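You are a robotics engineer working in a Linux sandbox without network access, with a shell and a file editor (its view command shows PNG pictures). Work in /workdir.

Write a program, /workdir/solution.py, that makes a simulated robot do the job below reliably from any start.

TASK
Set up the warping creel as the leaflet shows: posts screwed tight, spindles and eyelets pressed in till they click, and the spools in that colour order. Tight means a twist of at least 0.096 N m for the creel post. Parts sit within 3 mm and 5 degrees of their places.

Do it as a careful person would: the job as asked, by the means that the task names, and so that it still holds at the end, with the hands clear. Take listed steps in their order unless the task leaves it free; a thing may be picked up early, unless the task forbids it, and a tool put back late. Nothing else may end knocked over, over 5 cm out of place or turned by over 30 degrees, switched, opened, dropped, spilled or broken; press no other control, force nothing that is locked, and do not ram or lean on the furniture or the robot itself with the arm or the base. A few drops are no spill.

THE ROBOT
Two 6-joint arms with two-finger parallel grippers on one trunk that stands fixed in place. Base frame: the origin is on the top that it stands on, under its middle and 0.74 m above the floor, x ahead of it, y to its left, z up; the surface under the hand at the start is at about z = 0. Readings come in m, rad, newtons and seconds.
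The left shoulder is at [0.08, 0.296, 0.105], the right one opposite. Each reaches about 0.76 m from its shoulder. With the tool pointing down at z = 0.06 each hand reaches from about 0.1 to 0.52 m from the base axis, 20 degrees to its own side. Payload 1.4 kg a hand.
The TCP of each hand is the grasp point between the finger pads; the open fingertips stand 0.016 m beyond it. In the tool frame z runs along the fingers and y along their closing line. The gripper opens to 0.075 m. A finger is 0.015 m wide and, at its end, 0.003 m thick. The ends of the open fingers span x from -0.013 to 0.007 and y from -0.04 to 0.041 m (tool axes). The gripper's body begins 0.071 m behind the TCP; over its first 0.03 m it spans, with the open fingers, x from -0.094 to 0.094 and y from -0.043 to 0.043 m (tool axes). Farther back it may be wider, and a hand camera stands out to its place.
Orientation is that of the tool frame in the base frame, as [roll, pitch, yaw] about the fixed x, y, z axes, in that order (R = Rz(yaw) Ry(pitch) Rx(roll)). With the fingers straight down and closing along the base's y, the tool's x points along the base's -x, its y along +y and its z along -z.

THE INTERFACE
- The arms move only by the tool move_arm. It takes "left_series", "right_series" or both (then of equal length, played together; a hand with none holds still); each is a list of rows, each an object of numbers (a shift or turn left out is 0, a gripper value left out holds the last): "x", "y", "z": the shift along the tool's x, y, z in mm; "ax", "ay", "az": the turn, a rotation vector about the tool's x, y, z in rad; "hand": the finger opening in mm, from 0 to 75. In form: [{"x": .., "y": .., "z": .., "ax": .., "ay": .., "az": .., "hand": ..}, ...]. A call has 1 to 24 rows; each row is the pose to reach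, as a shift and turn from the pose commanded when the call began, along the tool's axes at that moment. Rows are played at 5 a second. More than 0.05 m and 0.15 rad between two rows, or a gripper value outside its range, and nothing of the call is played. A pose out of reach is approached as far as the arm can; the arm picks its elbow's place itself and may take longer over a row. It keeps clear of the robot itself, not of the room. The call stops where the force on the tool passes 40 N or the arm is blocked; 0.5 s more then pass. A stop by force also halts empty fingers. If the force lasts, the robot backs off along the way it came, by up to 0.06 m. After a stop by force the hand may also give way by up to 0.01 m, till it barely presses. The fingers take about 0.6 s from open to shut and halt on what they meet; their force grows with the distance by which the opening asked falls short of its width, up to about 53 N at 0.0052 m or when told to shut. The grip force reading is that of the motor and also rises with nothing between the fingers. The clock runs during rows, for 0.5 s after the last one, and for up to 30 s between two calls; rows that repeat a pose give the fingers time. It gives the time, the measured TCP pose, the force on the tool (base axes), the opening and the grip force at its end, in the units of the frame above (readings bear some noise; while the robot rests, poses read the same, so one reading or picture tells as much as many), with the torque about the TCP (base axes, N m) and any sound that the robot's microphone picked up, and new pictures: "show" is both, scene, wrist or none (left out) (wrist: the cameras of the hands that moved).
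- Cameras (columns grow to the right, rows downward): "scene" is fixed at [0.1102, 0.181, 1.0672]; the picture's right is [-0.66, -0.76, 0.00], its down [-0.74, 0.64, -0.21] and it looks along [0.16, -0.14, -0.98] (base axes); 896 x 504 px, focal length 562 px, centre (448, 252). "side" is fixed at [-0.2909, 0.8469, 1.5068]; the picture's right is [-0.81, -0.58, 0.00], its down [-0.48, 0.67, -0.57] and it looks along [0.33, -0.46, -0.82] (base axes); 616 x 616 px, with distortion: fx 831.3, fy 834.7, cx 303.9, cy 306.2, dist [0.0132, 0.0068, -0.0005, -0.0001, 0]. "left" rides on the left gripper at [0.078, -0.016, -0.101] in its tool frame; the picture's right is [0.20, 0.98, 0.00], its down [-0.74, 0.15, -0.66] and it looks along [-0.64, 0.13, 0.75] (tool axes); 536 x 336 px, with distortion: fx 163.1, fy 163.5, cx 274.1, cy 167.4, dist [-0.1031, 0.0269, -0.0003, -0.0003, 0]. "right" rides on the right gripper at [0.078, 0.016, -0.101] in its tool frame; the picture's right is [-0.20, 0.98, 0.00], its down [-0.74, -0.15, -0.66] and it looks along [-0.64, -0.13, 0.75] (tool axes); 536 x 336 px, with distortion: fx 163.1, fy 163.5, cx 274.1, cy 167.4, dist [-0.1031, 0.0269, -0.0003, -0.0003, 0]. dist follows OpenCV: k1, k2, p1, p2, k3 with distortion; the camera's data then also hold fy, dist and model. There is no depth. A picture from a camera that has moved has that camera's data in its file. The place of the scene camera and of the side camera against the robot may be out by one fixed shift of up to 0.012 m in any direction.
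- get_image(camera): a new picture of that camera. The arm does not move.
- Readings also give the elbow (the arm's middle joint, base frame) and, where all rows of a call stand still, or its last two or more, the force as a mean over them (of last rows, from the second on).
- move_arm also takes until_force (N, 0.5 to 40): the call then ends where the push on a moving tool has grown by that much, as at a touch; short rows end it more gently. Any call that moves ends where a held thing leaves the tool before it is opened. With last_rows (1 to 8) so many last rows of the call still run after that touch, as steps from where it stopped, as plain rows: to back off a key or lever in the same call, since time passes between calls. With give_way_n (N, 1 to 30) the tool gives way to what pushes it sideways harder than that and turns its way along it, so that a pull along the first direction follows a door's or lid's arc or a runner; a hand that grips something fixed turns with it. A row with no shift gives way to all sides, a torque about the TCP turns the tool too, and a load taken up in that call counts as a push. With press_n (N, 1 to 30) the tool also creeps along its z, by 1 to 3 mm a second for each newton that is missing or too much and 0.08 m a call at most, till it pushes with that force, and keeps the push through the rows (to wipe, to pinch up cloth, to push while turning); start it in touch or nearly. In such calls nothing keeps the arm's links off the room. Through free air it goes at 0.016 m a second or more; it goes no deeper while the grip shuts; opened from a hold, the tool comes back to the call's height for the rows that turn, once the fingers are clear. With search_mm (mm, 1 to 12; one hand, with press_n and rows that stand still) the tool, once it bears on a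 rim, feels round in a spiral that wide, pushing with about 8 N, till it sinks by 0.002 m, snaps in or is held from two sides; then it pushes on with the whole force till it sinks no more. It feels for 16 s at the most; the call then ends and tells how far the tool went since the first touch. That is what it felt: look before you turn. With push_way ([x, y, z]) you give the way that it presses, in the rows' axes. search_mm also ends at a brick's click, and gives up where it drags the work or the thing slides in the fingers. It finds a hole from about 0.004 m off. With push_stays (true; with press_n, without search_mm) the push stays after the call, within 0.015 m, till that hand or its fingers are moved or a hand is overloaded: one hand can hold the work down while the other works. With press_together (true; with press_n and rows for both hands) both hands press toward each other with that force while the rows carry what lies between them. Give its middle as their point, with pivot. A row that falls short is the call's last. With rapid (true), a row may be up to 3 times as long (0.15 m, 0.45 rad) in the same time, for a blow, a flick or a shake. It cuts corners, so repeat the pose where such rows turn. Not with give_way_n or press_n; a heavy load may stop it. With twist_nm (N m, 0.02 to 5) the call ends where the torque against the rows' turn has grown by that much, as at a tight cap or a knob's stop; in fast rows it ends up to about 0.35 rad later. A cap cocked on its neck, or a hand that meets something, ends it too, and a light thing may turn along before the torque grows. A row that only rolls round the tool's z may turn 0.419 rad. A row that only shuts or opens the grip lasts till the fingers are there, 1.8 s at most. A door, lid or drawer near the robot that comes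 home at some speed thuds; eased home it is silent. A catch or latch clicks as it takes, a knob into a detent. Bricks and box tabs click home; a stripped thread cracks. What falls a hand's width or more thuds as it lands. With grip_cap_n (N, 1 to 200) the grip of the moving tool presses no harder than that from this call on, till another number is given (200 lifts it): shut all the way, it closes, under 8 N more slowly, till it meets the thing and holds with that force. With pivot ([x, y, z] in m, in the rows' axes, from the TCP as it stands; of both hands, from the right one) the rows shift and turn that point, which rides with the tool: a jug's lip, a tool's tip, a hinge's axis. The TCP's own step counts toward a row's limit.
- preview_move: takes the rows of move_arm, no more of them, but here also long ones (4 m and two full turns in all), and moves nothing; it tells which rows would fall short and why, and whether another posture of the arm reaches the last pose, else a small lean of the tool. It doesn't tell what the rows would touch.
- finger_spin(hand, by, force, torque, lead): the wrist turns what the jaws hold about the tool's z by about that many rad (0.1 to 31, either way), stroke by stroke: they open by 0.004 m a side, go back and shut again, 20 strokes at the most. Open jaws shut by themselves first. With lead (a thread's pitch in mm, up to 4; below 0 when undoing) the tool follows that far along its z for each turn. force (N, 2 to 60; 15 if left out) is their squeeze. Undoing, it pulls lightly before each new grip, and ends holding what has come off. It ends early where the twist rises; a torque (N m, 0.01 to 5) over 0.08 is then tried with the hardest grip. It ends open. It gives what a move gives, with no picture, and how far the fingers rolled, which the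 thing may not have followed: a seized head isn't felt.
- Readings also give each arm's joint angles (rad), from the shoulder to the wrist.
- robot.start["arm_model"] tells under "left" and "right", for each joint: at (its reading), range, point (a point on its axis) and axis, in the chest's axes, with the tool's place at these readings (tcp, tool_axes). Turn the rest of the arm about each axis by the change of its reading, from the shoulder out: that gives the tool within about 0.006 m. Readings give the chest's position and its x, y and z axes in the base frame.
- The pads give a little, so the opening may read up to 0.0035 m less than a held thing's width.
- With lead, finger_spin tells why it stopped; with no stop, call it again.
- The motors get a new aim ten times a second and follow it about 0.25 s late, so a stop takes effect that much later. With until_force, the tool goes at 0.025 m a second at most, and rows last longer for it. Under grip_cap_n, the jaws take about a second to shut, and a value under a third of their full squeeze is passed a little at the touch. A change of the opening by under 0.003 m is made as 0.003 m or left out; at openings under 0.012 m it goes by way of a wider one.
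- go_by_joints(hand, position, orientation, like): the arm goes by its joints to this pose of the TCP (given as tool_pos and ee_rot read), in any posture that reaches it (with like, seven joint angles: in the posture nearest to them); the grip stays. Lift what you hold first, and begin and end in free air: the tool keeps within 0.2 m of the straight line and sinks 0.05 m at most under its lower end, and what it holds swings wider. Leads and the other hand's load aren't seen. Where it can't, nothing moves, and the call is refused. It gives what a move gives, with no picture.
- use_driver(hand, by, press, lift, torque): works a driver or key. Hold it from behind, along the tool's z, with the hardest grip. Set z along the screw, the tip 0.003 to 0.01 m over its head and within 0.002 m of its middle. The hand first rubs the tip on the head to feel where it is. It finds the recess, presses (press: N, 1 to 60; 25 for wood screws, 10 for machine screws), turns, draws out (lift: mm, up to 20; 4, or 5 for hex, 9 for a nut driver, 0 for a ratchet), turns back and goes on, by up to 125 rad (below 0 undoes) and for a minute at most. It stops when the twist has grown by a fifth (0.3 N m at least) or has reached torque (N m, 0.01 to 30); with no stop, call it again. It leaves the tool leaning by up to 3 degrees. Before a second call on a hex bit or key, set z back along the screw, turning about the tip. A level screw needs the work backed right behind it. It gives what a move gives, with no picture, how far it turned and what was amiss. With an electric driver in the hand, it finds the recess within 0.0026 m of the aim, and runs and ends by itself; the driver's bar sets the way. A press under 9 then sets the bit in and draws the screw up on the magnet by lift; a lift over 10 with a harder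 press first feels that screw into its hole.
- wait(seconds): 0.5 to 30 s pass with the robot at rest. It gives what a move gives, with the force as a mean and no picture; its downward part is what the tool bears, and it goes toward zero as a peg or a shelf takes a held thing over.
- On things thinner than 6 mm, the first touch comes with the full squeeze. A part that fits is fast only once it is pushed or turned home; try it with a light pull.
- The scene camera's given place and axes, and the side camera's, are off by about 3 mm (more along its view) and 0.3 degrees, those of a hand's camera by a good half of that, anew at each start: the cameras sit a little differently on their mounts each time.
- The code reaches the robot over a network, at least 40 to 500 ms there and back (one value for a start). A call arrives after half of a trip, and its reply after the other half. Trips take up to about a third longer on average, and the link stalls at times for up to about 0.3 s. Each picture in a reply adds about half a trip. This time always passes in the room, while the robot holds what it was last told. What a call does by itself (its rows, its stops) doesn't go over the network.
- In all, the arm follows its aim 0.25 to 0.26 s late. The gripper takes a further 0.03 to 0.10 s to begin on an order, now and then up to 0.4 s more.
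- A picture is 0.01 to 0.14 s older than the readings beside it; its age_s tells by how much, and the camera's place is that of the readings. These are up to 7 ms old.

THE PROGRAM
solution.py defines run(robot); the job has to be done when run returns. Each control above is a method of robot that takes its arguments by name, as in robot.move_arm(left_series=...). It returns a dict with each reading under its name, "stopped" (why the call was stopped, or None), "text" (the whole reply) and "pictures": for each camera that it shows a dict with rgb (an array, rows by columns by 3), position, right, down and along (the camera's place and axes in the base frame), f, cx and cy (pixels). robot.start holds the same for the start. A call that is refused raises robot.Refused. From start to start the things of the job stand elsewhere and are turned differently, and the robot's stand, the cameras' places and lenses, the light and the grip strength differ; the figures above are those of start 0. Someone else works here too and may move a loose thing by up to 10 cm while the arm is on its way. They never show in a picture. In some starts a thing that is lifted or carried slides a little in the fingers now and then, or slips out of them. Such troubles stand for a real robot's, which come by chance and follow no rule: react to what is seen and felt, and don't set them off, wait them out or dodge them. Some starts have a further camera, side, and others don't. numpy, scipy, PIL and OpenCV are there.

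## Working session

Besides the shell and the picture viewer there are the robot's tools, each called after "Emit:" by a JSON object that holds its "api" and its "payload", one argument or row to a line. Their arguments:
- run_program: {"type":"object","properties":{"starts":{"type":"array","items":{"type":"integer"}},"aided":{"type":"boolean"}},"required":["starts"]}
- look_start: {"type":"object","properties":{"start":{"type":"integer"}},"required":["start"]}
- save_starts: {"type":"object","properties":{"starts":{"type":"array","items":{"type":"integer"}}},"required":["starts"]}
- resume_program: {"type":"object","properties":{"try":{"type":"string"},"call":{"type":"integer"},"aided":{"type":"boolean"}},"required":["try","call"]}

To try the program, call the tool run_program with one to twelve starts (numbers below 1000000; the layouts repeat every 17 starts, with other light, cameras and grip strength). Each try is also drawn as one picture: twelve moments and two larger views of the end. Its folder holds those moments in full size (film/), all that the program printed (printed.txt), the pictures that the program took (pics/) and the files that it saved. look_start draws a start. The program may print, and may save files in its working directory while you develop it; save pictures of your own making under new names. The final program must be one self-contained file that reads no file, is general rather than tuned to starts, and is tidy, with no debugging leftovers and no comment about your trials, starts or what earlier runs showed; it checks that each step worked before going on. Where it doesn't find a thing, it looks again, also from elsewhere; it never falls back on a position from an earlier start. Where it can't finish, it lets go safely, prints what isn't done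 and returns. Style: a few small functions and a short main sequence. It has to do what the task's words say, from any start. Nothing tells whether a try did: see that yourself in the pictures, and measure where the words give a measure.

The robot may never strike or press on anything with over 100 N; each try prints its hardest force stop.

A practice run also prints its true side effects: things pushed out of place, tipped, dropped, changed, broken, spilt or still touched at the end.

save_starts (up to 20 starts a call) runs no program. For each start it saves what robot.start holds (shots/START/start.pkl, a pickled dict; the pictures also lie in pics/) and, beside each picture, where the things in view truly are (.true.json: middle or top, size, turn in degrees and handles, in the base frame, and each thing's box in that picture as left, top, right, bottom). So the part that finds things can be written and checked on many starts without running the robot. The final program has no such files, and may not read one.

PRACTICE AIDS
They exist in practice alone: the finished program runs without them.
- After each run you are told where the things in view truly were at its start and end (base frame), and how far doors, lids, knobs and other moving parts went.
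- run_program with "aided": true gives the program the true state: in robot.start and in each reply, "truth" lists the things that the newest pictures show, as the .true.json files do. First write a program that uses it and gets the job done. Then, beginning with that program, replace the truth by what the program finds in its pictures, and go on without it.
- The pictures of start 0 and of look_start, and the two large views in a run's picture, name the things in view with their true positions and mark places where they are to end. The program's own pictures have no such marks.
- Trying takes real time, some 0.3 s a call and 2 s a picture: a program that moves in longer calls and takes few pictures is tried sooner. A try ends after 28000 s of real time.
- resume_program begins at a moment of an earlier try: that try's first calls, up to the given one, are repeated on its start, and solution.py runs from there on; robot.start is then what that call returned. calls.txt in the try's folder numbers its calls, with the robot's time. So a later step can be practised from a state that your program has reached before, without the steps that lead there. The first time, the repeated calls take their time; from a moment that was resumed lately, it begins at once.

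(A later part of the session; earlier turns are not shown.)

```bash
cd /workdir && cat src/c2_find.py src/d_arm.py
```

```text
from c_track import *

# ---------------------------------------------------------------- finding things in pictures

COLOURS = ('blue', 'red', 'yellow', 'white')
UPRIGHT, LYING, UPSIDE_DOWN = (0, 0), (90 * DEG, 7 * DEG), (180 * DEG, 0)
# The tilts (with their spread) at which a kind of thing may be met.
STANCES = {'leaflet': [(30 * DEG, 0.3 * DEG)], 'post': [UPRIGHT, UPRIGHT, LYING], 'spindle': [LYING, LYING, LYING, UPRIGHT],
           'eyelet': [LYING, LYING, LYING, UPRIGHT, UPSIDE_DOWN], **dict.fromkeys(COLOURS, [UPRIGHT, UPRIGHT, LYING])}
FIELD = np.array([[-0.05, -0.65], [0.68, 1.0]])
CELL = 5 * MM
GRID = np.stack(np.meshgrid(*(np.arange(lo + CELL / 2, hi, CELL) for lo, hi in FIELD.T), [0]), -1)[:, :, 0]
RIVALS = TINTS[[COLOUR[name] for name in ('table', 'cherry', 'birch', 'china', 'blue', 'red', 'yellow')]]


def in_field(points):
    return ((points[..., :2] > FIELD[0]) & (points[..., :2] < FIELD[1])).all(-1)


def bare_table(view):
    """The cells of the grid at which a view shows the bare table."""
    pixels = view.project(GRID)
    return view.shows(pixels) & (view.sample(view.table(), pixels, cv2.INTER_NEAREST) > 0)


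def on_map(grid, points):
    """Values of a map of the field at points."""
    size = np.array(grid.shape[::-1])
    cell = np.clip((points[..., :2] - FIELD[0]) / (FIELD[1] - FIELD[0]) * size, 0, size - 1).astype(int)
    return grid[cell[..., 1], cell[..., 0]]


class Ground:
    """The height of the table and of the flat things on it."""

    def __init__(self, world):
        self.heights = np.zeros(np.rint((FIELD[1] - FIELD[0]) / MM).astype(int)[::-1], np.float32)
        tops = [apply(thing.pose, [(lo[0], lo[1], hi[2]), (hi[0], lo[1], hi[2]), hi, (lo[0], hi[1], hi[2])])
                for thing in world.things if thing.pose[2, 2] > 0.99 for lo, hi in thing.shape.boxes]
        for top in sorted((top for top in tops if top[0, 2] < 0.06), key=lambda top: top[0, 2]):
            cv2.fillConvexPoly(self.heights, np.rint((top[:, :2] - FIELD[0]) / MM).astype(np.int32), float(top[:, 2].mean()))

    def at(self, points):
        return on_map(self.heights, points)

    def rest(self, shape, places):
        """Poses of a shape let down at places (x, y, yaw, tilt); an upright peg is taken to stand in a hole."""
        m = pose(places[:, :3] * [1, 1, 0], Z * places[:, 2:3]) @ pose((0, 0, 0), Y * places[:, 3:4])
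        if shape.rods:
            z, radius = np.array([(z, r) for z0, z1, r, _ in shape.rods for z in np.linspace(z0, z1, 5)]).T
            axis = apply(m, z[:, None] * Z)
            m[:, 2, 3] = (self.at(axis) + radius * np.abs(np.sin(places[:, 3:4])) - axis[..., 2]).max(1)
        m[:, 2, 3] = np.where(np.cos(places[:, 3]) > 0.8, self.at(places), m[:, 2, 3])
        return m


class Clues:
    """The edges of a view that the known things don't account for, next to pixels of a shape's colour."""

    def __init__(self, world, view, shape):
        self.view, self.shape, size = view, shape, view.mask.shape[::-1]
        grid = np.stack(np.meshgrid(*(np.arange(1.5, n, 4) for n in size)), -1)
        rays = view.rays(grid)
        depth, colour = world.cast(view.pose[:3, 3], rays)
        depth = np.minimum(depth, 9)
        self.depth, within, paper = (cv2.resize(a.reshape(grid.shape[:2]).astype(np.float32), size) for a in
                                     (depth, in_field(view.pose[:3, 3] + rays * depth[:, None]), colour == COLOUR['label']))
        self.known = view.mask | (paper > 0.1)
        self.explain(world, world.seen)
        self.table, bare, smooth = np.zeros_like(view.mask), view.table() * (within > 0.5), view.balanced()
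        if bare.any():
            cv2.fillConvexPoly(self.table, cv2.convexHull(cv2.findNonZero(bare)), 1)
        self.table = cv2.dilate(self.table, np.ones((25, 25))) * (within > 0.5)
        tint, light = chroma(smooth), smooth.mean(2) - LEVELS[shape.colour].mean()
        own, *others = (np.square(tint - each) @ np.ones(3, np.float32) for each in (TINTS[shape.colour], *RIVALS))
        vivid = float(norm(TINTS[shape.colour]))
        self.likeness = np.exp(-0.5 * (own / (0.13 + 0.3 * vivid) ** 2 + np.maximum(own - np.min(others, 0), 0) / 0.2 ** 2
                                       + np.minimum(light + 0.45, 0) ** 2 / (0.15 + 0.8 * vivid) ** 2)) * (paper < 0.1)
        dx, dy = (cv2.Scharr(view.log, -1, *order) / 32 for order in ((1, 0), (0, 1)))
        field = np.stack([(dx * dx - dy * dy).sum(2), 2 * (dx * dy).sum(2)], -1) / ((dx * dx + dy * dy).sum(2) + 0.07 ** 2)[..., None]
        field *= (cv2.dilate(self.likeness, np.ones((5, 5))) * (self.known == 0))[..., None]
        self.field, self.blur = field, None

    def explain(self, world, things):
        """Rule out the edges of these things as clues."""
        if things:
            edges = Edges(world, self.view, things)
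            for pixel, normal, length in zip(edges.pixels, edges.normal, edges.length):
                ends = np.rint(pixel + np.outer([-0.6, 0.6], normal[::-1] * [1, -1]) * length).astype(int)
                cv2.line(self.known, tuple(ends[0]), tuple(ends[1]), 1, 2)

    def blurred(self, blur):
        if blur != self.blur:
            self.blur, self.soft = blur, np.clip(cv2.GaussianBlur(self.field, (0, 0), blur) * (0.75 + 0.6 * blur), -1, 1)
        return self.soft

    def sees(self, points, pixels):
        behind = norm(points - self.view.pose[:3, 3], axis=-1) - self.view.sample(self.depth, pixels)
        return self.view.shows(pixels) & (behind < 0.008)

    def filling(self, poses):
        """For each pose how many points of the core the view should show, and how many have the right colour."""
        points = apply(poses, self.shape.core)
        pixels = self.view.project(points)
        shown = self.sees(points, pixels)
        return np.stack([shown.sum(1), (shown * np.minimum(2 * self.view.sample(self.likeness, pixels), 1)).sum(1)])

    def support(self, poses, blur):
        """For each pose the length of outline that the view should show, and how much of it it does show."""
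        view, rows, out = self.view, self.shape.sketch, np.zeros((2, len(poses)))
        inside = view.shows(view.project(apply(poses, rows[::9, :3]))).any(1)
        poses = poses[inside]
        eye = np.einsum('nji,nj->ni', poses[:, :3, :3], view.pose[:3, 3] - poses[:, :3, 3])
        if self.shape.rods:
            poses, eye = poses @ about_z(np.arctan2(eye[:, 1], eye[:, 0])), np.c_[norm(eye[:, :2], axis=1), 0 * eye[:, 0], eye[:, 2]]
        sight = eye[:, None] - rows[:, :3]
        faces = np.stack([(sight * rows[:, 6:9]).sum(2), (sight * rows[:, 9:12]).sum(2)]) / norm(sight, axis=2)
        facing = (faces.max(0) > 0.12) * np.where((faces.min(0) > 0.2) & bool(self.shape.rods), 0.4, 1)
        points = apply(poses, rows[:, :3])
        pixels = view.project(points)
        along = view.project(apply(poses, rows[:, :3] + rows[:, 3:6])) - pixels
        length = norm(along, axis=2) + 1e-6
        c, s = np.moveaxis(along, -1, 0) / length
        field, fresh = view.sample(self.blurred(blur), pixels), view.sample(self.known, pixels, cv2.INTER_NEAREST) == 0
        response = field[..., 0] * (s * s - c * c) - field[..., 1] * 2 * c * s
        if self.shape.rods:
            across = unit(view.project(apply(poses, rows[:, :3] + MM * (rows[:, 6:9] + rows[:, 9:12]))) - pixels) * (0.8 + blur)
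            step = view.sample(self.likeness, pixels - across) - view.sample(self.likeness, pixels + across)
            response = np.maximum(response, np.minimum(1.3 * step, 1) - 0.2)
        weight = facing * self.sees(points, pixels) * np.minimum(length, 6) / 6
        out[:, inside] = (weight * np.where(fresh, 1, 0.5)).sum(1), (weight * fresh * response).sum(1)
        return out

    def guesses(self, ground, stances, rng, n=3000):
        """Places (x, y, yaw, tilt, its spread) at which a piece of the shape's outline would lie on an edge of the view."""
        view, field = self.view, self.blurred(1.5)
        odds = (np.square(field).sum(2) * self.table).ravel().astype(float) + 1e-12
        row, column = np.unravel_index(rng.choice(len(odds), n, p=odds / odds.sum()), self.table.shape)
        pixels, angle = np.c_[column, row].astype(float), np.arctan2(*field[row, column].T[::-1]) / 2 + np.pi / 2
        rays, beside = (r / np.maximum(-r[:, 2:], 0.05) for r in (view.rays(pixels), view.rays(pixels + heading(angle)[:, :2])))
        tilt, sway = np.array(stances)[rng.integers(len(stances), size=n)].T
        tilt = tilt + sway * rng.normal(size=n)
        piece = self.shape.sketch[rng.integers(len(self.shape.sketch), size=n)]
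        tangent = np.einsum('nij,nj->ni', pose((0, 0, 0), Y * tilt[:, None])[:, :3, :3], piece[:, 3:6])
        yaw = np.arctan2(*(beside - rays).T[1::-1]) - np.arctan2(*tangent.T[1::-1]) + np.pi * rng.integers(2, size=n)
        places = np.c_[view.pose[:2, 3] + rays[:, :2] * view.pose[2, 3], yaw, tilt, sway]
        for _ in range(2):
            points = apply(ground.rest(self.shape, places), piece[:, None, :3])[:, 0]
            places[:, :2] += view.pose[:2, 3] + rays[:, :2] * (view.pose[2, 3] - points[:, 2:]) - points[:, :2]
        return places


class Search:
    """A search in some views for things of a kind that aren't yet known."""

    def __init__(self, world, views, kind, keep=48):
        self.world, self.shape, self.ground = world, SHAPES[kind], Ground(world)
        self.clues = [Clues(world, view, self.shape) for view in views]
        self.plain = cv2.GaussianBlur((world.bare | (self.ground.at(GRID) > 0)).astype(np.float32), (0, 0), 0.03 / CELL)
        self.rng, (lo, hi) = world.rng, self.shape.bounds
        self.ends, self.size = np.array([lo, hi]) * (Z if self.shape.rods else 1), norm(hi - lo)
        seeds = []
        for clue in self.clues:
            places = clue.guesses(self.ground, STANCES.get(kind, [UPRIGHT]), self.rng)
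            seeds.append(self.choose(places, keep, 1.5, [clue]))
        self.places = np.vstack(seeds)
        for blur, step, share in ((3, 5, 2), (3, 3.5, 1), (1.5, 2.5, 1), (1.5, 1.5, 0.7), (0.7, 1, 0.5), (0.7, 0.5, 0.5)):
            self.places = self.choose(self.places, int(share * keep), blur)
            for _ in range(3):
                self.improve(blur, step * MM)

    def support(self, places, blur, clues=None):
        poses = self.ground.rest(self.shape, places)
        support = sum(clue.support(poses, blur) for clue in clues or self.clues)
        if self.shape.rods:
            shown, right = sum(clue.filling(poses) for clue in self.clues)
            support[1] *= (0.3 + 0.7 * right / (shown + 1)) * np.clip(2.5 * on_map(self.plain, places) - 0.5, 0, 1)
        return support

    def merit(self, places, *arguments):
        return np.where(in_field(places), [-0.25, 1] @ self.support(places, *arguments), -np.inf)

    def choose(self, places, n, *arguments):
        """The best places, no two of them alike."""
        marks, chosen = apply(self.ground.rest(self.shape, places), self.ends), []
        for i in np.argsort(-self.merit(places, *arguments))[:12 * n]:
            if len(chosen) < n and (norm(marks[chosen] - marks[i], axis=2).max(1) > 0.008 + 0.08 * self.size).all():
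                chosen.append(i)
        return places[chosen]

    def improve(self, blur, step, n=8):
        tries, rng = np.repeat(self.places[:, None], n, 1), self.rng
        slide = heading(tries[:, 1, 2] + np.pi / 2 * rng.integers(2, size=len(tries)))[:, :2]
        tries[:, 1, :2] += slide * rng.normal(size=(len(tries), 1)) * 0.15 * self.size
        moves = rng.normal(size=tries.shape) * step * (np.arange(n) > 1)[:, None]
        tries[..., :3] += moves[..., :3] * [1, 1, 1.5 / self.size]
        tries[..., 3] += moves[..., 3] * 200 * tries[..., 4]
        self.places = tries[np.arange(len(tries)), self.merit(tries.reshape(-1, 5), blur).reshape(-1, n).argmax(1)]

    def best(self):
        """The likeliest pose that is left, with the outline that the views should show of it and do show."""
        for clue in self.clues:
            clue.explain(self.world, [thing for thing in self.world.things if thing.shape is self.shape])
        poses, merit = self.ground.rest(self.shape, self.places), self.merit(self.places, 0.7)
        if self.shape.rods:
            for thing in self.world.seen:
                merit[(thing.shape.distance(apply(inv(thing.pose) @ poses, self.shape.core[-3:])) < -MM).any(1)] = -np.inf
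        i = merit.argmax()
        return poses[i], *self.support(self.places[i:i + 1], 0.7)[:, 0] * np.isfinite(merit[i])
from c2_find import *

# ---------------------------------------------------------------- the arms

MASSES = ((1, (0, 0, 0.13), 1.2), (2, (0.12, 0, 0.055), 1.0), (3, (0.06, 0, 0.05), 0.47), (4, (0, 0, 0), 0.4),
          (5, (0.06, 0, -0.013), 0.5))
FRICTION = np.array([0.22, 0.47, 0.6, 0.45, 0.4, 0.38]) * DEG
STIFFNESS = np.array([80, 80, 80, 10, 10, 10])
# An arm's unknowns: shift and turn of its foot, and for each joint its offset, its give for a N m and its play.
ARM_MEAN = np.r_[spread(5, 0, -1, 0, -0.3, 0), np.array([0, 0, 0, 0.5, 0, 0, 0, .05, .06, .8, 1.2, 1, .2, .05, 0, 0, 0, 0]) * DEG]
ARM_DOUBT = np.r_[spread(12, 8, 5, .5, .6, .6), np.array([.8, .8, .8, 2.5, 1.6, 1.6, 0, .05, .06, .4, .6, .6, .1, .05, .05, .1, .1, .1]) * DEG]
HAND_DOUBT = spread(0.6, 0.6, 0.6, 0.17, 0.17, 0.17)


def joint_moments(frames, point, force):
    """Moment about each joint of a force at a point."""
    return np.stack([(np.cross(point - m[..., :3, 3], force) * (m[..., :3, :3] @ axis)).sum(-1)
                     for m, axis in zip(frames, AXES)], -1)


def weight_moments(frames):
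    return sum(joint_moments(frames, frames[i][..., :3, :3] @ centre + frames[i][..., :3, 3], -9.81 * mass * Z)
               * (np.arange(6) <= i) for i, centre, mass in MASSES)


def between(a, b, step, turn):
    """Poses on the straight way from a to b, no more than a step and a turn apart."""
    move = twist(inv(a) @ b)
    n = int(max(norm(move[:3]) / step, norm(move[3:]) / turn)) + 1
    share = np.arange(1, n + 1)[:, None] / n
    return a @ pose(share * move[:3], share * move[3:])


def picture_pose(picture):
    return frame(picture['position'], picture['right'], picture['along'])


class Arm(Node):
    """An arm: where its tool truly is for a posture as read, and the moves that take it to a posture."""

    def __init__(self, world, robot, side):
        super().__init__(world, np.eye(4), ARM_DOUBT)
        self.robot, self.side, self.error, self.held = robot, side, ARM_MEAN.copy(), None
        self.hand = Node(world, np.eye(4), HAND_DOUBT, self)
        self.aim = self.reading(robot.start)
        self.q, self.slack, self.way = inverse(self.aim, side), np.zeros(6), np.zeros(6)
        self.camera = Node(world, inv(self.aim) @ picture_pose(robot.start['pictures'][side]),
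                           spread(1.5, 1.5, 1.5, 0.2, 0.2, 0.2), self.hand)
        self.read(robot.start)

    def reading(self, reply):
        return pose(reply[self.side + '_tool_pos'], Rotation.from_euler('xyz', reply[self.side + '_ee_rot']).as_rotvec())

    def read(self, reply):
        q = inverse(self.reading(reply), self.side)
        keep = np.exp(-norm(q - self.q) / 0.6)
        self.world.forget(self.hand, keep, HAND_DOUBT * np.sqrt(1 - keep ** 2))
        self.hand.local = pose(*np.split(keep * twist(self.hand.local), 2))
        self.slack = np.clip(self.slack + (q - self.q) / (0.2 * DEG), -1, 1)
        self.q, self.reply, self.opening = q, reply, reply[self.side + '_opening']
        self.strain = np.nan_to_num(inverse(self.aim, self.side) - q)
        self.force = np.array(reply.get(self.side + '_mean force', reply[self.side + '_wrist_force']))
        self.shift(0)

    def foot(self):
        return pose(SHOULDER[self.side] + self.error[:3], self.error[3:6]) @ pose(-SHOULDER[self.side])

    def bend(self, q, load=0):
        """How far the joints truly stand from their readings."""
        offset, give, play = self.error[6:].reshape(3, 6)
        return offset + give * (weight_moments(link_frames(q, self.side)) + load) - play * self.slack

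    def frames(self, q, load=0):
        """True frames of the links and the tool at postures q."""
        foot = self.foot()
        return [foot @ m for m in link_frames(q + self.bend(q, load), self.side)]

    def tool(self, q):
        return self.frames(q)[-1] @ self.hand.local

    def posture(self, tool):
        """Joint readings that truly put the tool at these poses; NaN where out of reach."""
        real = inverse(inv(self.foot()) @ tool @ inv(self.hand.local), self.side)
        return real - self.bend(np.nan_to_num(real) - self.error[6:12])

    def shift(self, step):
        self.error = self.error + step
        self.links = self.frames(self.q, STIFFNESS * (np.clip(self.strain, -1.5 * FRICTION, 1.5 * FRICTION) - self.strain))
        self.local = self.links[-1]

    def sensitivity(self):
        turn, tcp = self.local[:3, :3], self.local[:3, 3]
        axes = [*np.eye(3), *(m[:3, :3] @ axis for m, axis in zip(self.links, AXES))]
        points = [SHOULDER[self.side]] * 3 + [m[:3, 3] for m in self.links]
        turns = np.array([np.r_[np.cross(a, tcp - p) @ turn, a @ turn] for a, p in zip(axes, points)]).T
        joints = turns[:, 3:]
        return np.hstack([np.vstack([turn.T, np.zeros((3, 3))]), turns,
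                          joints * weight_moments(self.links), -joints * self.slack])

    def balls(self, q, opening=None):
        """Centres (for each posture) and radii of the balls that fill the hand and the links."""
        frames = self.frames(q)
        groups = [(frames[-1], hand_balls(self.side, self.opening if opening is None else opening))]
        groups += [(frames[i], balls) for i, balls in LINK_BALLS.items()]
        return (np.concatenate([apply(m, balls[:, :3]) for m, balls in groups], -2),
                np.concatenate([balls[:, 3] for _, balls in groups]))

    def call(self, aims, opening=None, **options):
        """Play up to 24 aims for the tool, as read; tells whether all were played."""
        steps = [twist(inv(self.aim) @ m) * np.repeat([1000, 1], 3) for m in aims]
        grip = {} if opening is None else {'hand': float(np.clip(opening / MM, 0, 75))}
        rows = [dict(zip(('x', 'y', 'z', 'ax', 'ay', 'az'), step.tolist()), **grip) for step in steps]
        reply = self.robot.move_arm(**{self.side + '_series': rows}, **options)
        whole = not reply['stopped'] and 'out of reach' not in reply['text']
        self.aim = aims[-1] if whole else self.reading(reply)
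        self.read(reply)
        return whole

    def play(self, postures, opening=None, rest=1, **options):
        """Go through postures, aiming beyond each by what friction holds back."""
        aims = []
        for before, q in zip([self.q, *postures], postures):
            self.way = np.clip(self.way + (q - before) / (0.12 * DEG), -1, 1)
            aims.append(forward(np.clip(q + FRICTION * self.way, LOW + 0.003, HIGH - 0.003), self.side))
        return self.steer(aims + aims[-1:] * rest, opening, **options)

    def steer(self, aims, opening=None, **options):
        """Play any number of aims, with rows put between those that lie too far apart."""
        rows = []
        for before, aim in zip([self.aim, *aims], aims):
            rows += list(between(before, aim, 0.045, 0.14))
        return all(self.call(rows[i:i + 24], opening, **options) for i in range(0, len(rows), 24))

    def move(self, tool, step=12 * MM, **options):
        """Take the tool straight to a true pose; tells whether it could."""
        postures = self.line(tool, step)
        return bool((joint_room(postures) > 0).all()) and self.play(postures, **options)

    def grip(self, opening, force=200):
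        return self.call([self.aim] * (6 if opening == 0 else 3), opening, grip_cap_n=force)

    def sweep(self, a, b, step=35 * MM):
        """Postures from a to b, close enough together to be rows."""
        fine = np.linspace(a, b, 41)
        m = forward(fine, self.side)
        turn = Rotation.from_matrix(np.swapaxes(m[:-1, :3, :3], 1, 2) @ m[1:, :3, :3]).magnitude()
        cost = np.r_[0, np.cumsum(np.maximum(norm(np.diff(m[:, :3, 3], axis=0), axis=1) / step, turn / 0.115) + 1e-9)]
        return a + (b - a) * np.interp(np.linspace(0, cost[-1], int(cost[-1]) + 2)[1:], cost, np.linspace(0, 1, 41))[:, None]

    def line(self, tool, step=12 * MM):
        """Postures that take the tool straight to a true pose."""
        return self.posture(between(self.hand.pose, tool, step, 0.1))
```

```bash
cd /workdir && cat src/e_plan.py src/f_grasp.py
```

```text
from d_arm import *

# ---------------------------------------------------------------- keeping clear

DOWN = np.diag([-1.0, 1, -1, 1])
TRANSIT = 25 * MM
WEIGHTS = np.array([1, 1, 1, 0.5, 0.5, 0.25])


def ball_gap(a, a_radii, b, b_radii):
    square = (a * a).sum(-1)[..., None] + (b * b).sum(-1)[..., None, :] - 2 * a @ np.swapaxes(b, -1, -2)
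    return (np.sqrt(np.maximum(square, 0)) - a_radii[:, None] - b_radii).min((-1, -2))


def solid_gap(things, centres, radii, limit=0.06):
    """For each set of balls the least gap to the things and the table, up to a limit."""
    gaps = np.minimum(centres[..., 2] - radii, limit)
    reach = np.array([centres.reshape(-1, 3).min(0), centres.reshape(-1, 3).max(0)]) + np.outer([-1, 1], [radii.max() + limit] * 3)
    for thing in things:
        m, (lo, hi) = thing.pose, thing.shape.bounds
        if (np.abs(apply(m, (lo + hi) / 2) - reach.mean(0)) > (np.abs(m[:3, :3]) @ (hi - lo) + reach[1] - reach[0]) / 2).any():
            continue
        local = apply(inv(m), centres)
        near = np.maximum(lo - local, local - hi).max(-1) - radii < gaps
        gaps[near] = np.minimum(gaps[near], thing.shape.distance(local[near]) - np.broadcast_to(radii, near.shape)[near])
    return gaps.min(-1)


def clearance(arm, q, opening=None, ignore=(), load=None, alone=False):
    """Least gap of the arm to anything, at postures q; load is a shape and its pose in the hand."""
    frames, world = arm.frames(q), arm.world
    things = [thing for thing in world.things if thing not in ignore and thing is not arm.held]
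    hand = hand_balls(arm.side, arm.opening if opening is None else opening)
    hand[2 * len(FINGER):, 3] += 4 * MM
    if load:
        balls = load[0].balls
        hand = np.vstack([hand, np.c_[apply(load[1], balls[:, :3]), balls[:, 3]]])
    centres, radii = apply(frames[-1], hand[:, :3]), hand[:, 3]
    links = np.concatenate([apply(frames[i], balls[:, :3]) for i, balls in LINK_BALLS.items()], -2)
    link_radii = np.concatenate([balls[:, 3] for balls in LINK_BALLS.values()])
    outer = (hand[:, 2] > -0.125) & ((np.arange(len(hand)) % 3 == 0) | (radii > 0.015))
    gaps = [solid_gap(things, centres, radii),
            solid_gap([thing for thing in things if thing.kind != 'foot'], links, link_radii + 10 * MM),
            ball_gap(centres[:, outer], radii[outer], links[:, :10], link_radii[:10])]
    for other in world.arms:
        if other is not arm and not alone:
            gaps.append(ball_gap(np.concatenate([centres[:, outer], links], 1), np.r_[radii[outer], link_radii] + 15 * MM,
                                 *(part[::2] for part in other.balls(other.q))))
    return np.min(gaps, 0)


def load_of(arm):
    return arm.held and (arm.held.shape, inv(arm.hand.pose) @ arm.held.pose)


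def usable(q):
    """Postures within the joints' ranges and not too near the shoulder's axis or a stretched elbow."""
    with np.errstate(invalid='ignore'):
        wrist = (LINKS[1, 0] + LINKS[2, 2] * np.sin(q[..., 1]) + norm(LINKS[3]) * np.sin(q[..., 1] + q[..., 2] + 1.3306)
                 + LINKS[4, 0] * np.cos(q[..., 1:4].sum(-1)))
        return (joint_room(q) > 0.03) & (wrist > 0.05) & (q[..., 2] > -1.1)


def detours(arm, start, goal):
    """Postures that a way from start to goal might pass through."""
    rng, tools = np.random.default_rng(0), []
    for m in (arm.tool(start), arm.tool(goal)):
        inward = unit((SHOULDER[arm.side] - m[:3, 3]) * [1, 1, 0])
        tools += [pose(Z * up + back * inward) @ m for up in (0.04, 0.08, 0.14, 0.2) for back in (0, 0.05)]
        tools += [m @ pose(step) for step in (-0.05 * X, 0.09 * X, -0.05 * Z, -0.09 * Z)]
    return np.vstack([np.clip(arm.posture(np.array(tools)), LOW + 0.05, HIGH - 0.05),
                      [q - up * np.array([0, 1, 0.3, 0, 0, 0]) for q in (start, goal, (start + goal) / 2) for up in (0.15, 0.3, 0.5)],
                      start + rng.uniform(-0.2, 1.2, (60, 6)) * (goal - start) + rng.normal([0, -0.3, -0.2, 0, 0, 0], 0.25, (60, 6))])


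def route(arm, goal, opening, margin, slope):
    """Corners of a way through free air to a posture, or None; the gap kept grows by slope from both ends."""
    load, ends = load_of(arm), np.array([arm.q, goal])
    gaps, places = clearance(arm, ends, opening, load=load), forward(ends, arm.side)

    def free(a, b):
        q = np.linspace(a, b, 3 * len(arm.sweep(a, b)) + 4)
        m = forward(q, arm.side)[:, None]
        away = norm((m - places)[..., :3, 3], axis=-1) + 0.03 * norm((m - places)[..., :3, :3], axis=(-1, -2))
        wanted = np.minimum((gaps - 4 * MM + slope * away).min(1), margin)
        return (usable(q) | (away.min(1) < 0.05)).all() and all(
            (clearance(arm, q[k::3], opening, load=load) >= wanted[k::3]).all() for k in (1, 2, 0))

    if free(*ends):
        return [goal]
    vias = detours(arm, *ends)
    vias = vias[usable(vias)]
    points = np.vstack([ends, vias[clearance(arm, vias, opening, load=load) > 0.6 * margin]])
    length = norm((points[:, None] - points) * WEIGHTS, axis=-1) ** 1.3 + 0.1
    checked = np.eye(len(points), dtype=bool)
    for _ in range(150):
        way, before = [1], dijkstra(length, indices=0, return_predecessors=True)[1]
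        while way[0] > 0:
            way.insert(0, before[way[0]])
        if way[0] < 0:
            break
        for a, b in zip(way, way[1:]):
            if not (checked[a, b] or free(points[a], points[b])):
                length[a, b] = length[b, a] = 0
                break
            checked[a, b] = checked[b, a] = True
        else:
            return list(points[way[1:]])
    return None


def travel(arm, goal, opening=None):
    """Go through free air to a posture; tells whether the arm got there."""
    if joint_room(goal) <= 0:
        return False
    for margin, slope, step in ((TRANSIT, 0.2, 35 * MM), (0.5 * TRANSIT, 0.06, 18 * MM)):
        corners = route(arm, goal, max(arm.opening, opening or 0), margin, slope)
        if corners:
            rows = [q for a, b in zip([arm.q] + corners, corners) for q in (*arm.sweep(a, b, step), b)]
            return arm.play(rows, opening, rest=0)
    return False


def effort(arm, q):
    return norm((q - arm.q) * WEIGHTS, axis=-1)


def viewpoints(arm, target, distance, eyes):
    """Free postures from which the hand's camera sees a point above its fingers, from another side than the eyes."""
    rng, n = arm.world.rng, 1500
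    lean = heading(rng.uniform(0, 2 * np.pi, n)) * (0.7 * np.sqrt(rng.uniform(0, 1, n)))[:, None]
    eye = pose(target, lean) @ about_z(rng.uniform(0, 2 * np.pi, n)) @ pose(Z * distance) @ DOWN
    q = arm.posture(eye @ pose((0, 0, 0), rng.normal([-0.4, 0, 0], [0.06, 0.1, 0], (n, 3))) @ inv(arm.camera.local))
    good = np.flatnonzero(usable(q) & (joint_room(q) > 0.08))[:120]
    if len(good):
        good = good[clearance(arm, q[good], 0.075, load=load_of(arm)) > TRANSIT]
    rays = -eye[good, :3, 2]
    cost = 0.3 * effort(arm, q[good]) + 1 - rays[:, 2] + (arm.world.cast(target + 0.02 * Z, rays)[0] < distance)
    for other in eyes:
        cost += 3 * np.maximum(0.45 - norm(rays - unit(other - target), axis=1), 0)
    return q[good[np.argsort(cost)]]
from e_plan import *

# ---------------------------------------------------------------- choosing a grasp

PAD = -3 * MM
Grip = namedtuple('Grip', 'heights reaches width spare force rise tilt')
# Heights at which to hold a kind of thing, how far beyond the TCP it may lie, its width, the spare opening,
# the squeeze, how far it has to rise to come clear of its seat, and its tilt when it is put down in between.
GRIPS = {'post': Grip((0.12, 0.135, 0.1, 0.08), (0.006, 0.0105), 0.02, 0.022, 35, 0.016, 90 * DEG),
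         'spindle': Grip((0.035, 0.02, 0.05, 0.07), (0.008, 0.0115), 0.012, 0.016, 35, 0.022, 95.3 * DEG),
         'eyelet': Grip((0.0065,), (0.007, 0.009, 0.011), 0.019, 0.012, 25, 0.02, 90 * DEG),
         'rail': Grip((0.011,), (0.008,), 0.03, 0.014, 50, 0.018, 0),
         **dict.fromkeys(COLOURS, Grip((0.05, 0.06, 0.035), (0.006,), 0.046, 0.014, 20, 0.102, 0))}
# The hold is the tool in the frame of the thing; that frame is turned about its z axis by pick and by put at both ends.
Grasp = namedtuple('Grasp', 'merit arm hold opening pick put')


def grasp_pose(height, lean, reach):
    """The tool in the frame of a thing that it holds."""
    return pose(Z * height, Y * lean) @ DOWN @ pose((-PAD, 0, -reach))


def ease(arm, tools, opening, rise, ignore, least=0.5 * MM):
    """How well each of these tool poses, and the way straight up from it, suits the arm; -inf where it won't do."""
    merit = np.full(tools.shape[:-2], -np.inf)
    good = (np.abs(tools[..., 2, 1]) < 0.4) & (tools[..., 2, 2] < 0.1)
    good[good] = joint_room(inverse(inv(arm.foot()) @ tools[good], arm.side)) > -0.1
    if not good.any():
        return merit
    q = arm.posture(pose(Z * np.array([0, 3 * MM, rise / 2, rise])[:, None, None]) @ tools[good])
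    fine, gaps = usable(q).all(0), np.zeros(q.shape[:2])
    for k in range(4):
        for part in np.array_split(np.flatnonzero(fine), fine.sum() // 200 + 1) if fine.any() else []:
            gaps[k, part] = clearance(arm, q[k, part], opening, ignore, alone=True)
        fine &= gaps[k] > least
    gap = gaps[1:].min(0)
    value = (np.minimum(gap, 5 * MM) / MM + np.minimum(gap, 15 * MM) / (10 * MM) + 12 * np.minimum(joint_room(q).min(0), 0.12)
             - 3 * np.abs(tools[good][:, 2, 1]) - tools[good][:, 2, 2])
    merit[good] = np.where(fine, value, -np.inf)
    return merit


class Reach:
    """The ways in which one arm can take a thing from where it is and set it down."""

    def __init__(self, arm, thing):
        self.arm, self.thing, self.grip = arm, thing, GRIPS[thing.kind]
        holds, cost = map(np.array, zip(*[
            (grasp_pose(height, lean * DEG, reach), 0.3 * i + 150 * reach) for i, height in enumerate(self.grip.heights)
            for reach in self.grip.reaches for lean in range(-130, 131, 5)]))
        clear = thing.shape.distance(apply(holds, PALM[:, :3])).min(1) > 0.016
        self.holds, self.cost = holds[clear], cost[clear]

    def rate(self, places, holds, spare, rise, step=10, least=0.5 * MM):
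        """For each place and hold the merit of the best turn, and that turn."""
        turns = about_z(np.arange(0, 360, step if self.thing.shape.rods else 180) * DEG)
        merit = ease(self.arm, places[..., None, None, :, :] @ turns @ self.holds[holds, None],
                     self.grip.width + spare * self.grip.spare, rise, [self.thing], least)
        return merit.max(-1), turns[merit.argmax(-1)]

    @cached_property
    def picks(self):
        """The merit and turn of each hold where the thing is, and the opening; in a tight place that is narrower."""
        best = None
        for spare, least in ((1, 0.5 * MM), (0.4, 0), (0.3, -3 * MM)):
            merit, turns = self.rate(self.thing.pose, slice(None), spare, min(self.grip.rise, 0.025),
                                     20 if self.thing.pose[2, 2] > 0.9 else 10, least)
            merit = merit - self.cost - 3 * (1 - spare)
            if best is None or merit.max() > best[0].max():
                best = merit, turns, self.grip.width + spare * self.grip.spare
            if best[0].max() > 1:
                break
        return best

    def direct(self, goal):
        """The best grasp that takes the thing to its goal, or None."""
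        (picks, turns, opening), best = self.picks, None
        order = np.argsort(-picks)[:np.isfinite(picks).sum()]
        for batch in np.array_split(order, len(order) // 16 + 1) if len(order) else []:
            if best and best.merit > picks[batch[0]] + 8:
                break
            puts, put_turns = self.rate(goal, batch, 0.7, self.grip.rise)
            k = (picks[batch] + puts).argmax()
            if np.isfinite(puts[k]) and (best is None or picks[batch[k]] + puts[k] > best.merit):
                best = Grasp(picks[batch[k]] + puts[k], self.arm, self.holds[batch[k]], opening, turns[batch[k]], put_turns[k])
        return best

    def varied(self, merits, n):
        """Up to n of the best holds, no two with the same lean."""
        chosen = []
        for i in np.argsort(-merits)[:np.isfinite(merits).sum()]:
            if len(chosen) < n and (self.holds[chosen, :3, 2] @ self.holds[i, :3, 2] < np.cos(12 * DEG)).all():
                chosen.append(i)
        return np.array(chosen, int)


def resting_places(thing, n=400):
    """Poses in which a thing can be put down in the open, on the bare table or in a tray."""
    world, ground, size = thing.world, Ground(thing.world), norm(np.diff(thing.shape.bounds, axis=0))
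    height = ground.at(GRID)
    flat = (world.bare & (height == 0)) | (np.abs(height - TRAY_FLOOR) < MM)
    spots = GRID[cv2.distanceTransform(flat.astype(np.uint8), cv2.DIST_L2, 3) * CELL > min(size / 2 + 0.012, 0.05)]
    spots = spots[np.min([norm(spots - at, axis=1) for at in SHOULDER.values()], 0) < 0.5]
    places = np.c_[spots[world.rng.integers(len(spots), size=n), :2], world.rng.uniform(0, 2 * np.pi, n), [GRIPS[thing.kind].tilt] * n]
    places[:, :2] -= heading(places[:, 2])[:, :2] * np.sin(places[:, 3:]) * thing.shape.bounds.mean(0)[2]
    poses, balls = ground.rest(thing.shape, places), thing.shape.balls
    others = [other for other in world.things if other is not thing]
    return poses[solid_gap(others, apply(poses, balls[:, :3]) + 0.008 * Z, balls[:, 3]) > 0.006]


def by_way_of_rest(reaches, goal):
    """The best grasp that takes a thing to a resting place from which it can be taken to its goal, and that place."""
    thing, grip = reaches[0].thing, reaches[0].grip
    places, step = resting_places(thing), 180 if grip.tilt else 40
    onward = np.full(len(places), -np.inf)
    for reach in reaches:
        plain = np.flatnonzero(reach.cost < reach.cost.min() + 0.65)
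        puts = np.full(len(reach.cost), -np.inf)
        puts[plain] = reach.rate(goal, plain, 0.7, grip.rise, 20)[0] - reach.cost[plain]
        holds = reach.varied(puts, 8 if grip.tilt else 3)
        if len(holds):
            onward = np.maximum(onward, (reach.rate(places, holds, 1, 0.025, step)[0] + puts[holds]).max(1))
    onward -= 2 * norm(places[:, :3, 3] - thing.pose[:3, 3], axis=1)
    options = []
    for batch in np.array_split(np.argsort(-onward), len(places) // 40 + 1):
        for reach in reaches:
            picks, turns, opening = reach.picks
            holds = reach.varied(picks, 8 if grip.tilt else 3)
            if len(holds):
                puts, put_turns = reach.rate(places[batch], holds, 0.7, 0.025, step)
                merit = onward[batch, None] + picks[holds] + puts - 18
                i, k = np.unravel_index(merit.argmax(), merit.shape)
                options.append((Grasp(merit[i, k], reach.arm, reach.holds[holds[k]], opening, turns[holds[k]], put_turns[i, k]), places[batch[i]]))
        if any(np.isfinite(grasp.merit) for grasp, _ in options):
            break
    return options


def plan(thing, goal):
    """A grasp for a thing, and the place at which it is to be put down first, if it can't go straight to its goal."""
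    reaches = [Reach(arm, thing) for arm in thing.world.arms]
    options = [(grasp, None) for grasp in (reach.direct(goal) for reach in reaches) if grasp]
    if not any(grasp.merit > 10 for grasp, _ in options):
        options += by_way_of_rest(reaches, goal)
    return max((option for option in options if np.isfinite(option[0].merit)), key=lambda option: option[0].merit, default=(None, None))


def stand_off(arm, tool, opening, distance=0.035):
    """The pose near this one from which the open hand has the clearest straight way to it."""
    ways = unit(np.array([Z, -tool[:3, 2], Z - tool[:3, 2], tool[:3, 0], tool[:3, 0] + Z, -tool[:3, 0] + Z, -tool[:3, 0]]))
    poses = pose(ways[:, None] * np.linspace(0.25, 1, 4)[:, None] * distance) @ tool
    q = arm.posture(poses)
    gaps = np.where(usable(q), clearance(arm, np.nan_to_num(q).reshape(-1, 6), opening).reshape(-1, 4), -1)
    merit = np.minimum(gaps.min(1), 4 * MM) + 0.1 * np.minimum(gaps[:, -1], 10 * MM) - 0.1 * MM * np.arange(len(ways))
    return poses[merit.argmax(), -1] if merit.max() > -0.5 else tool
```

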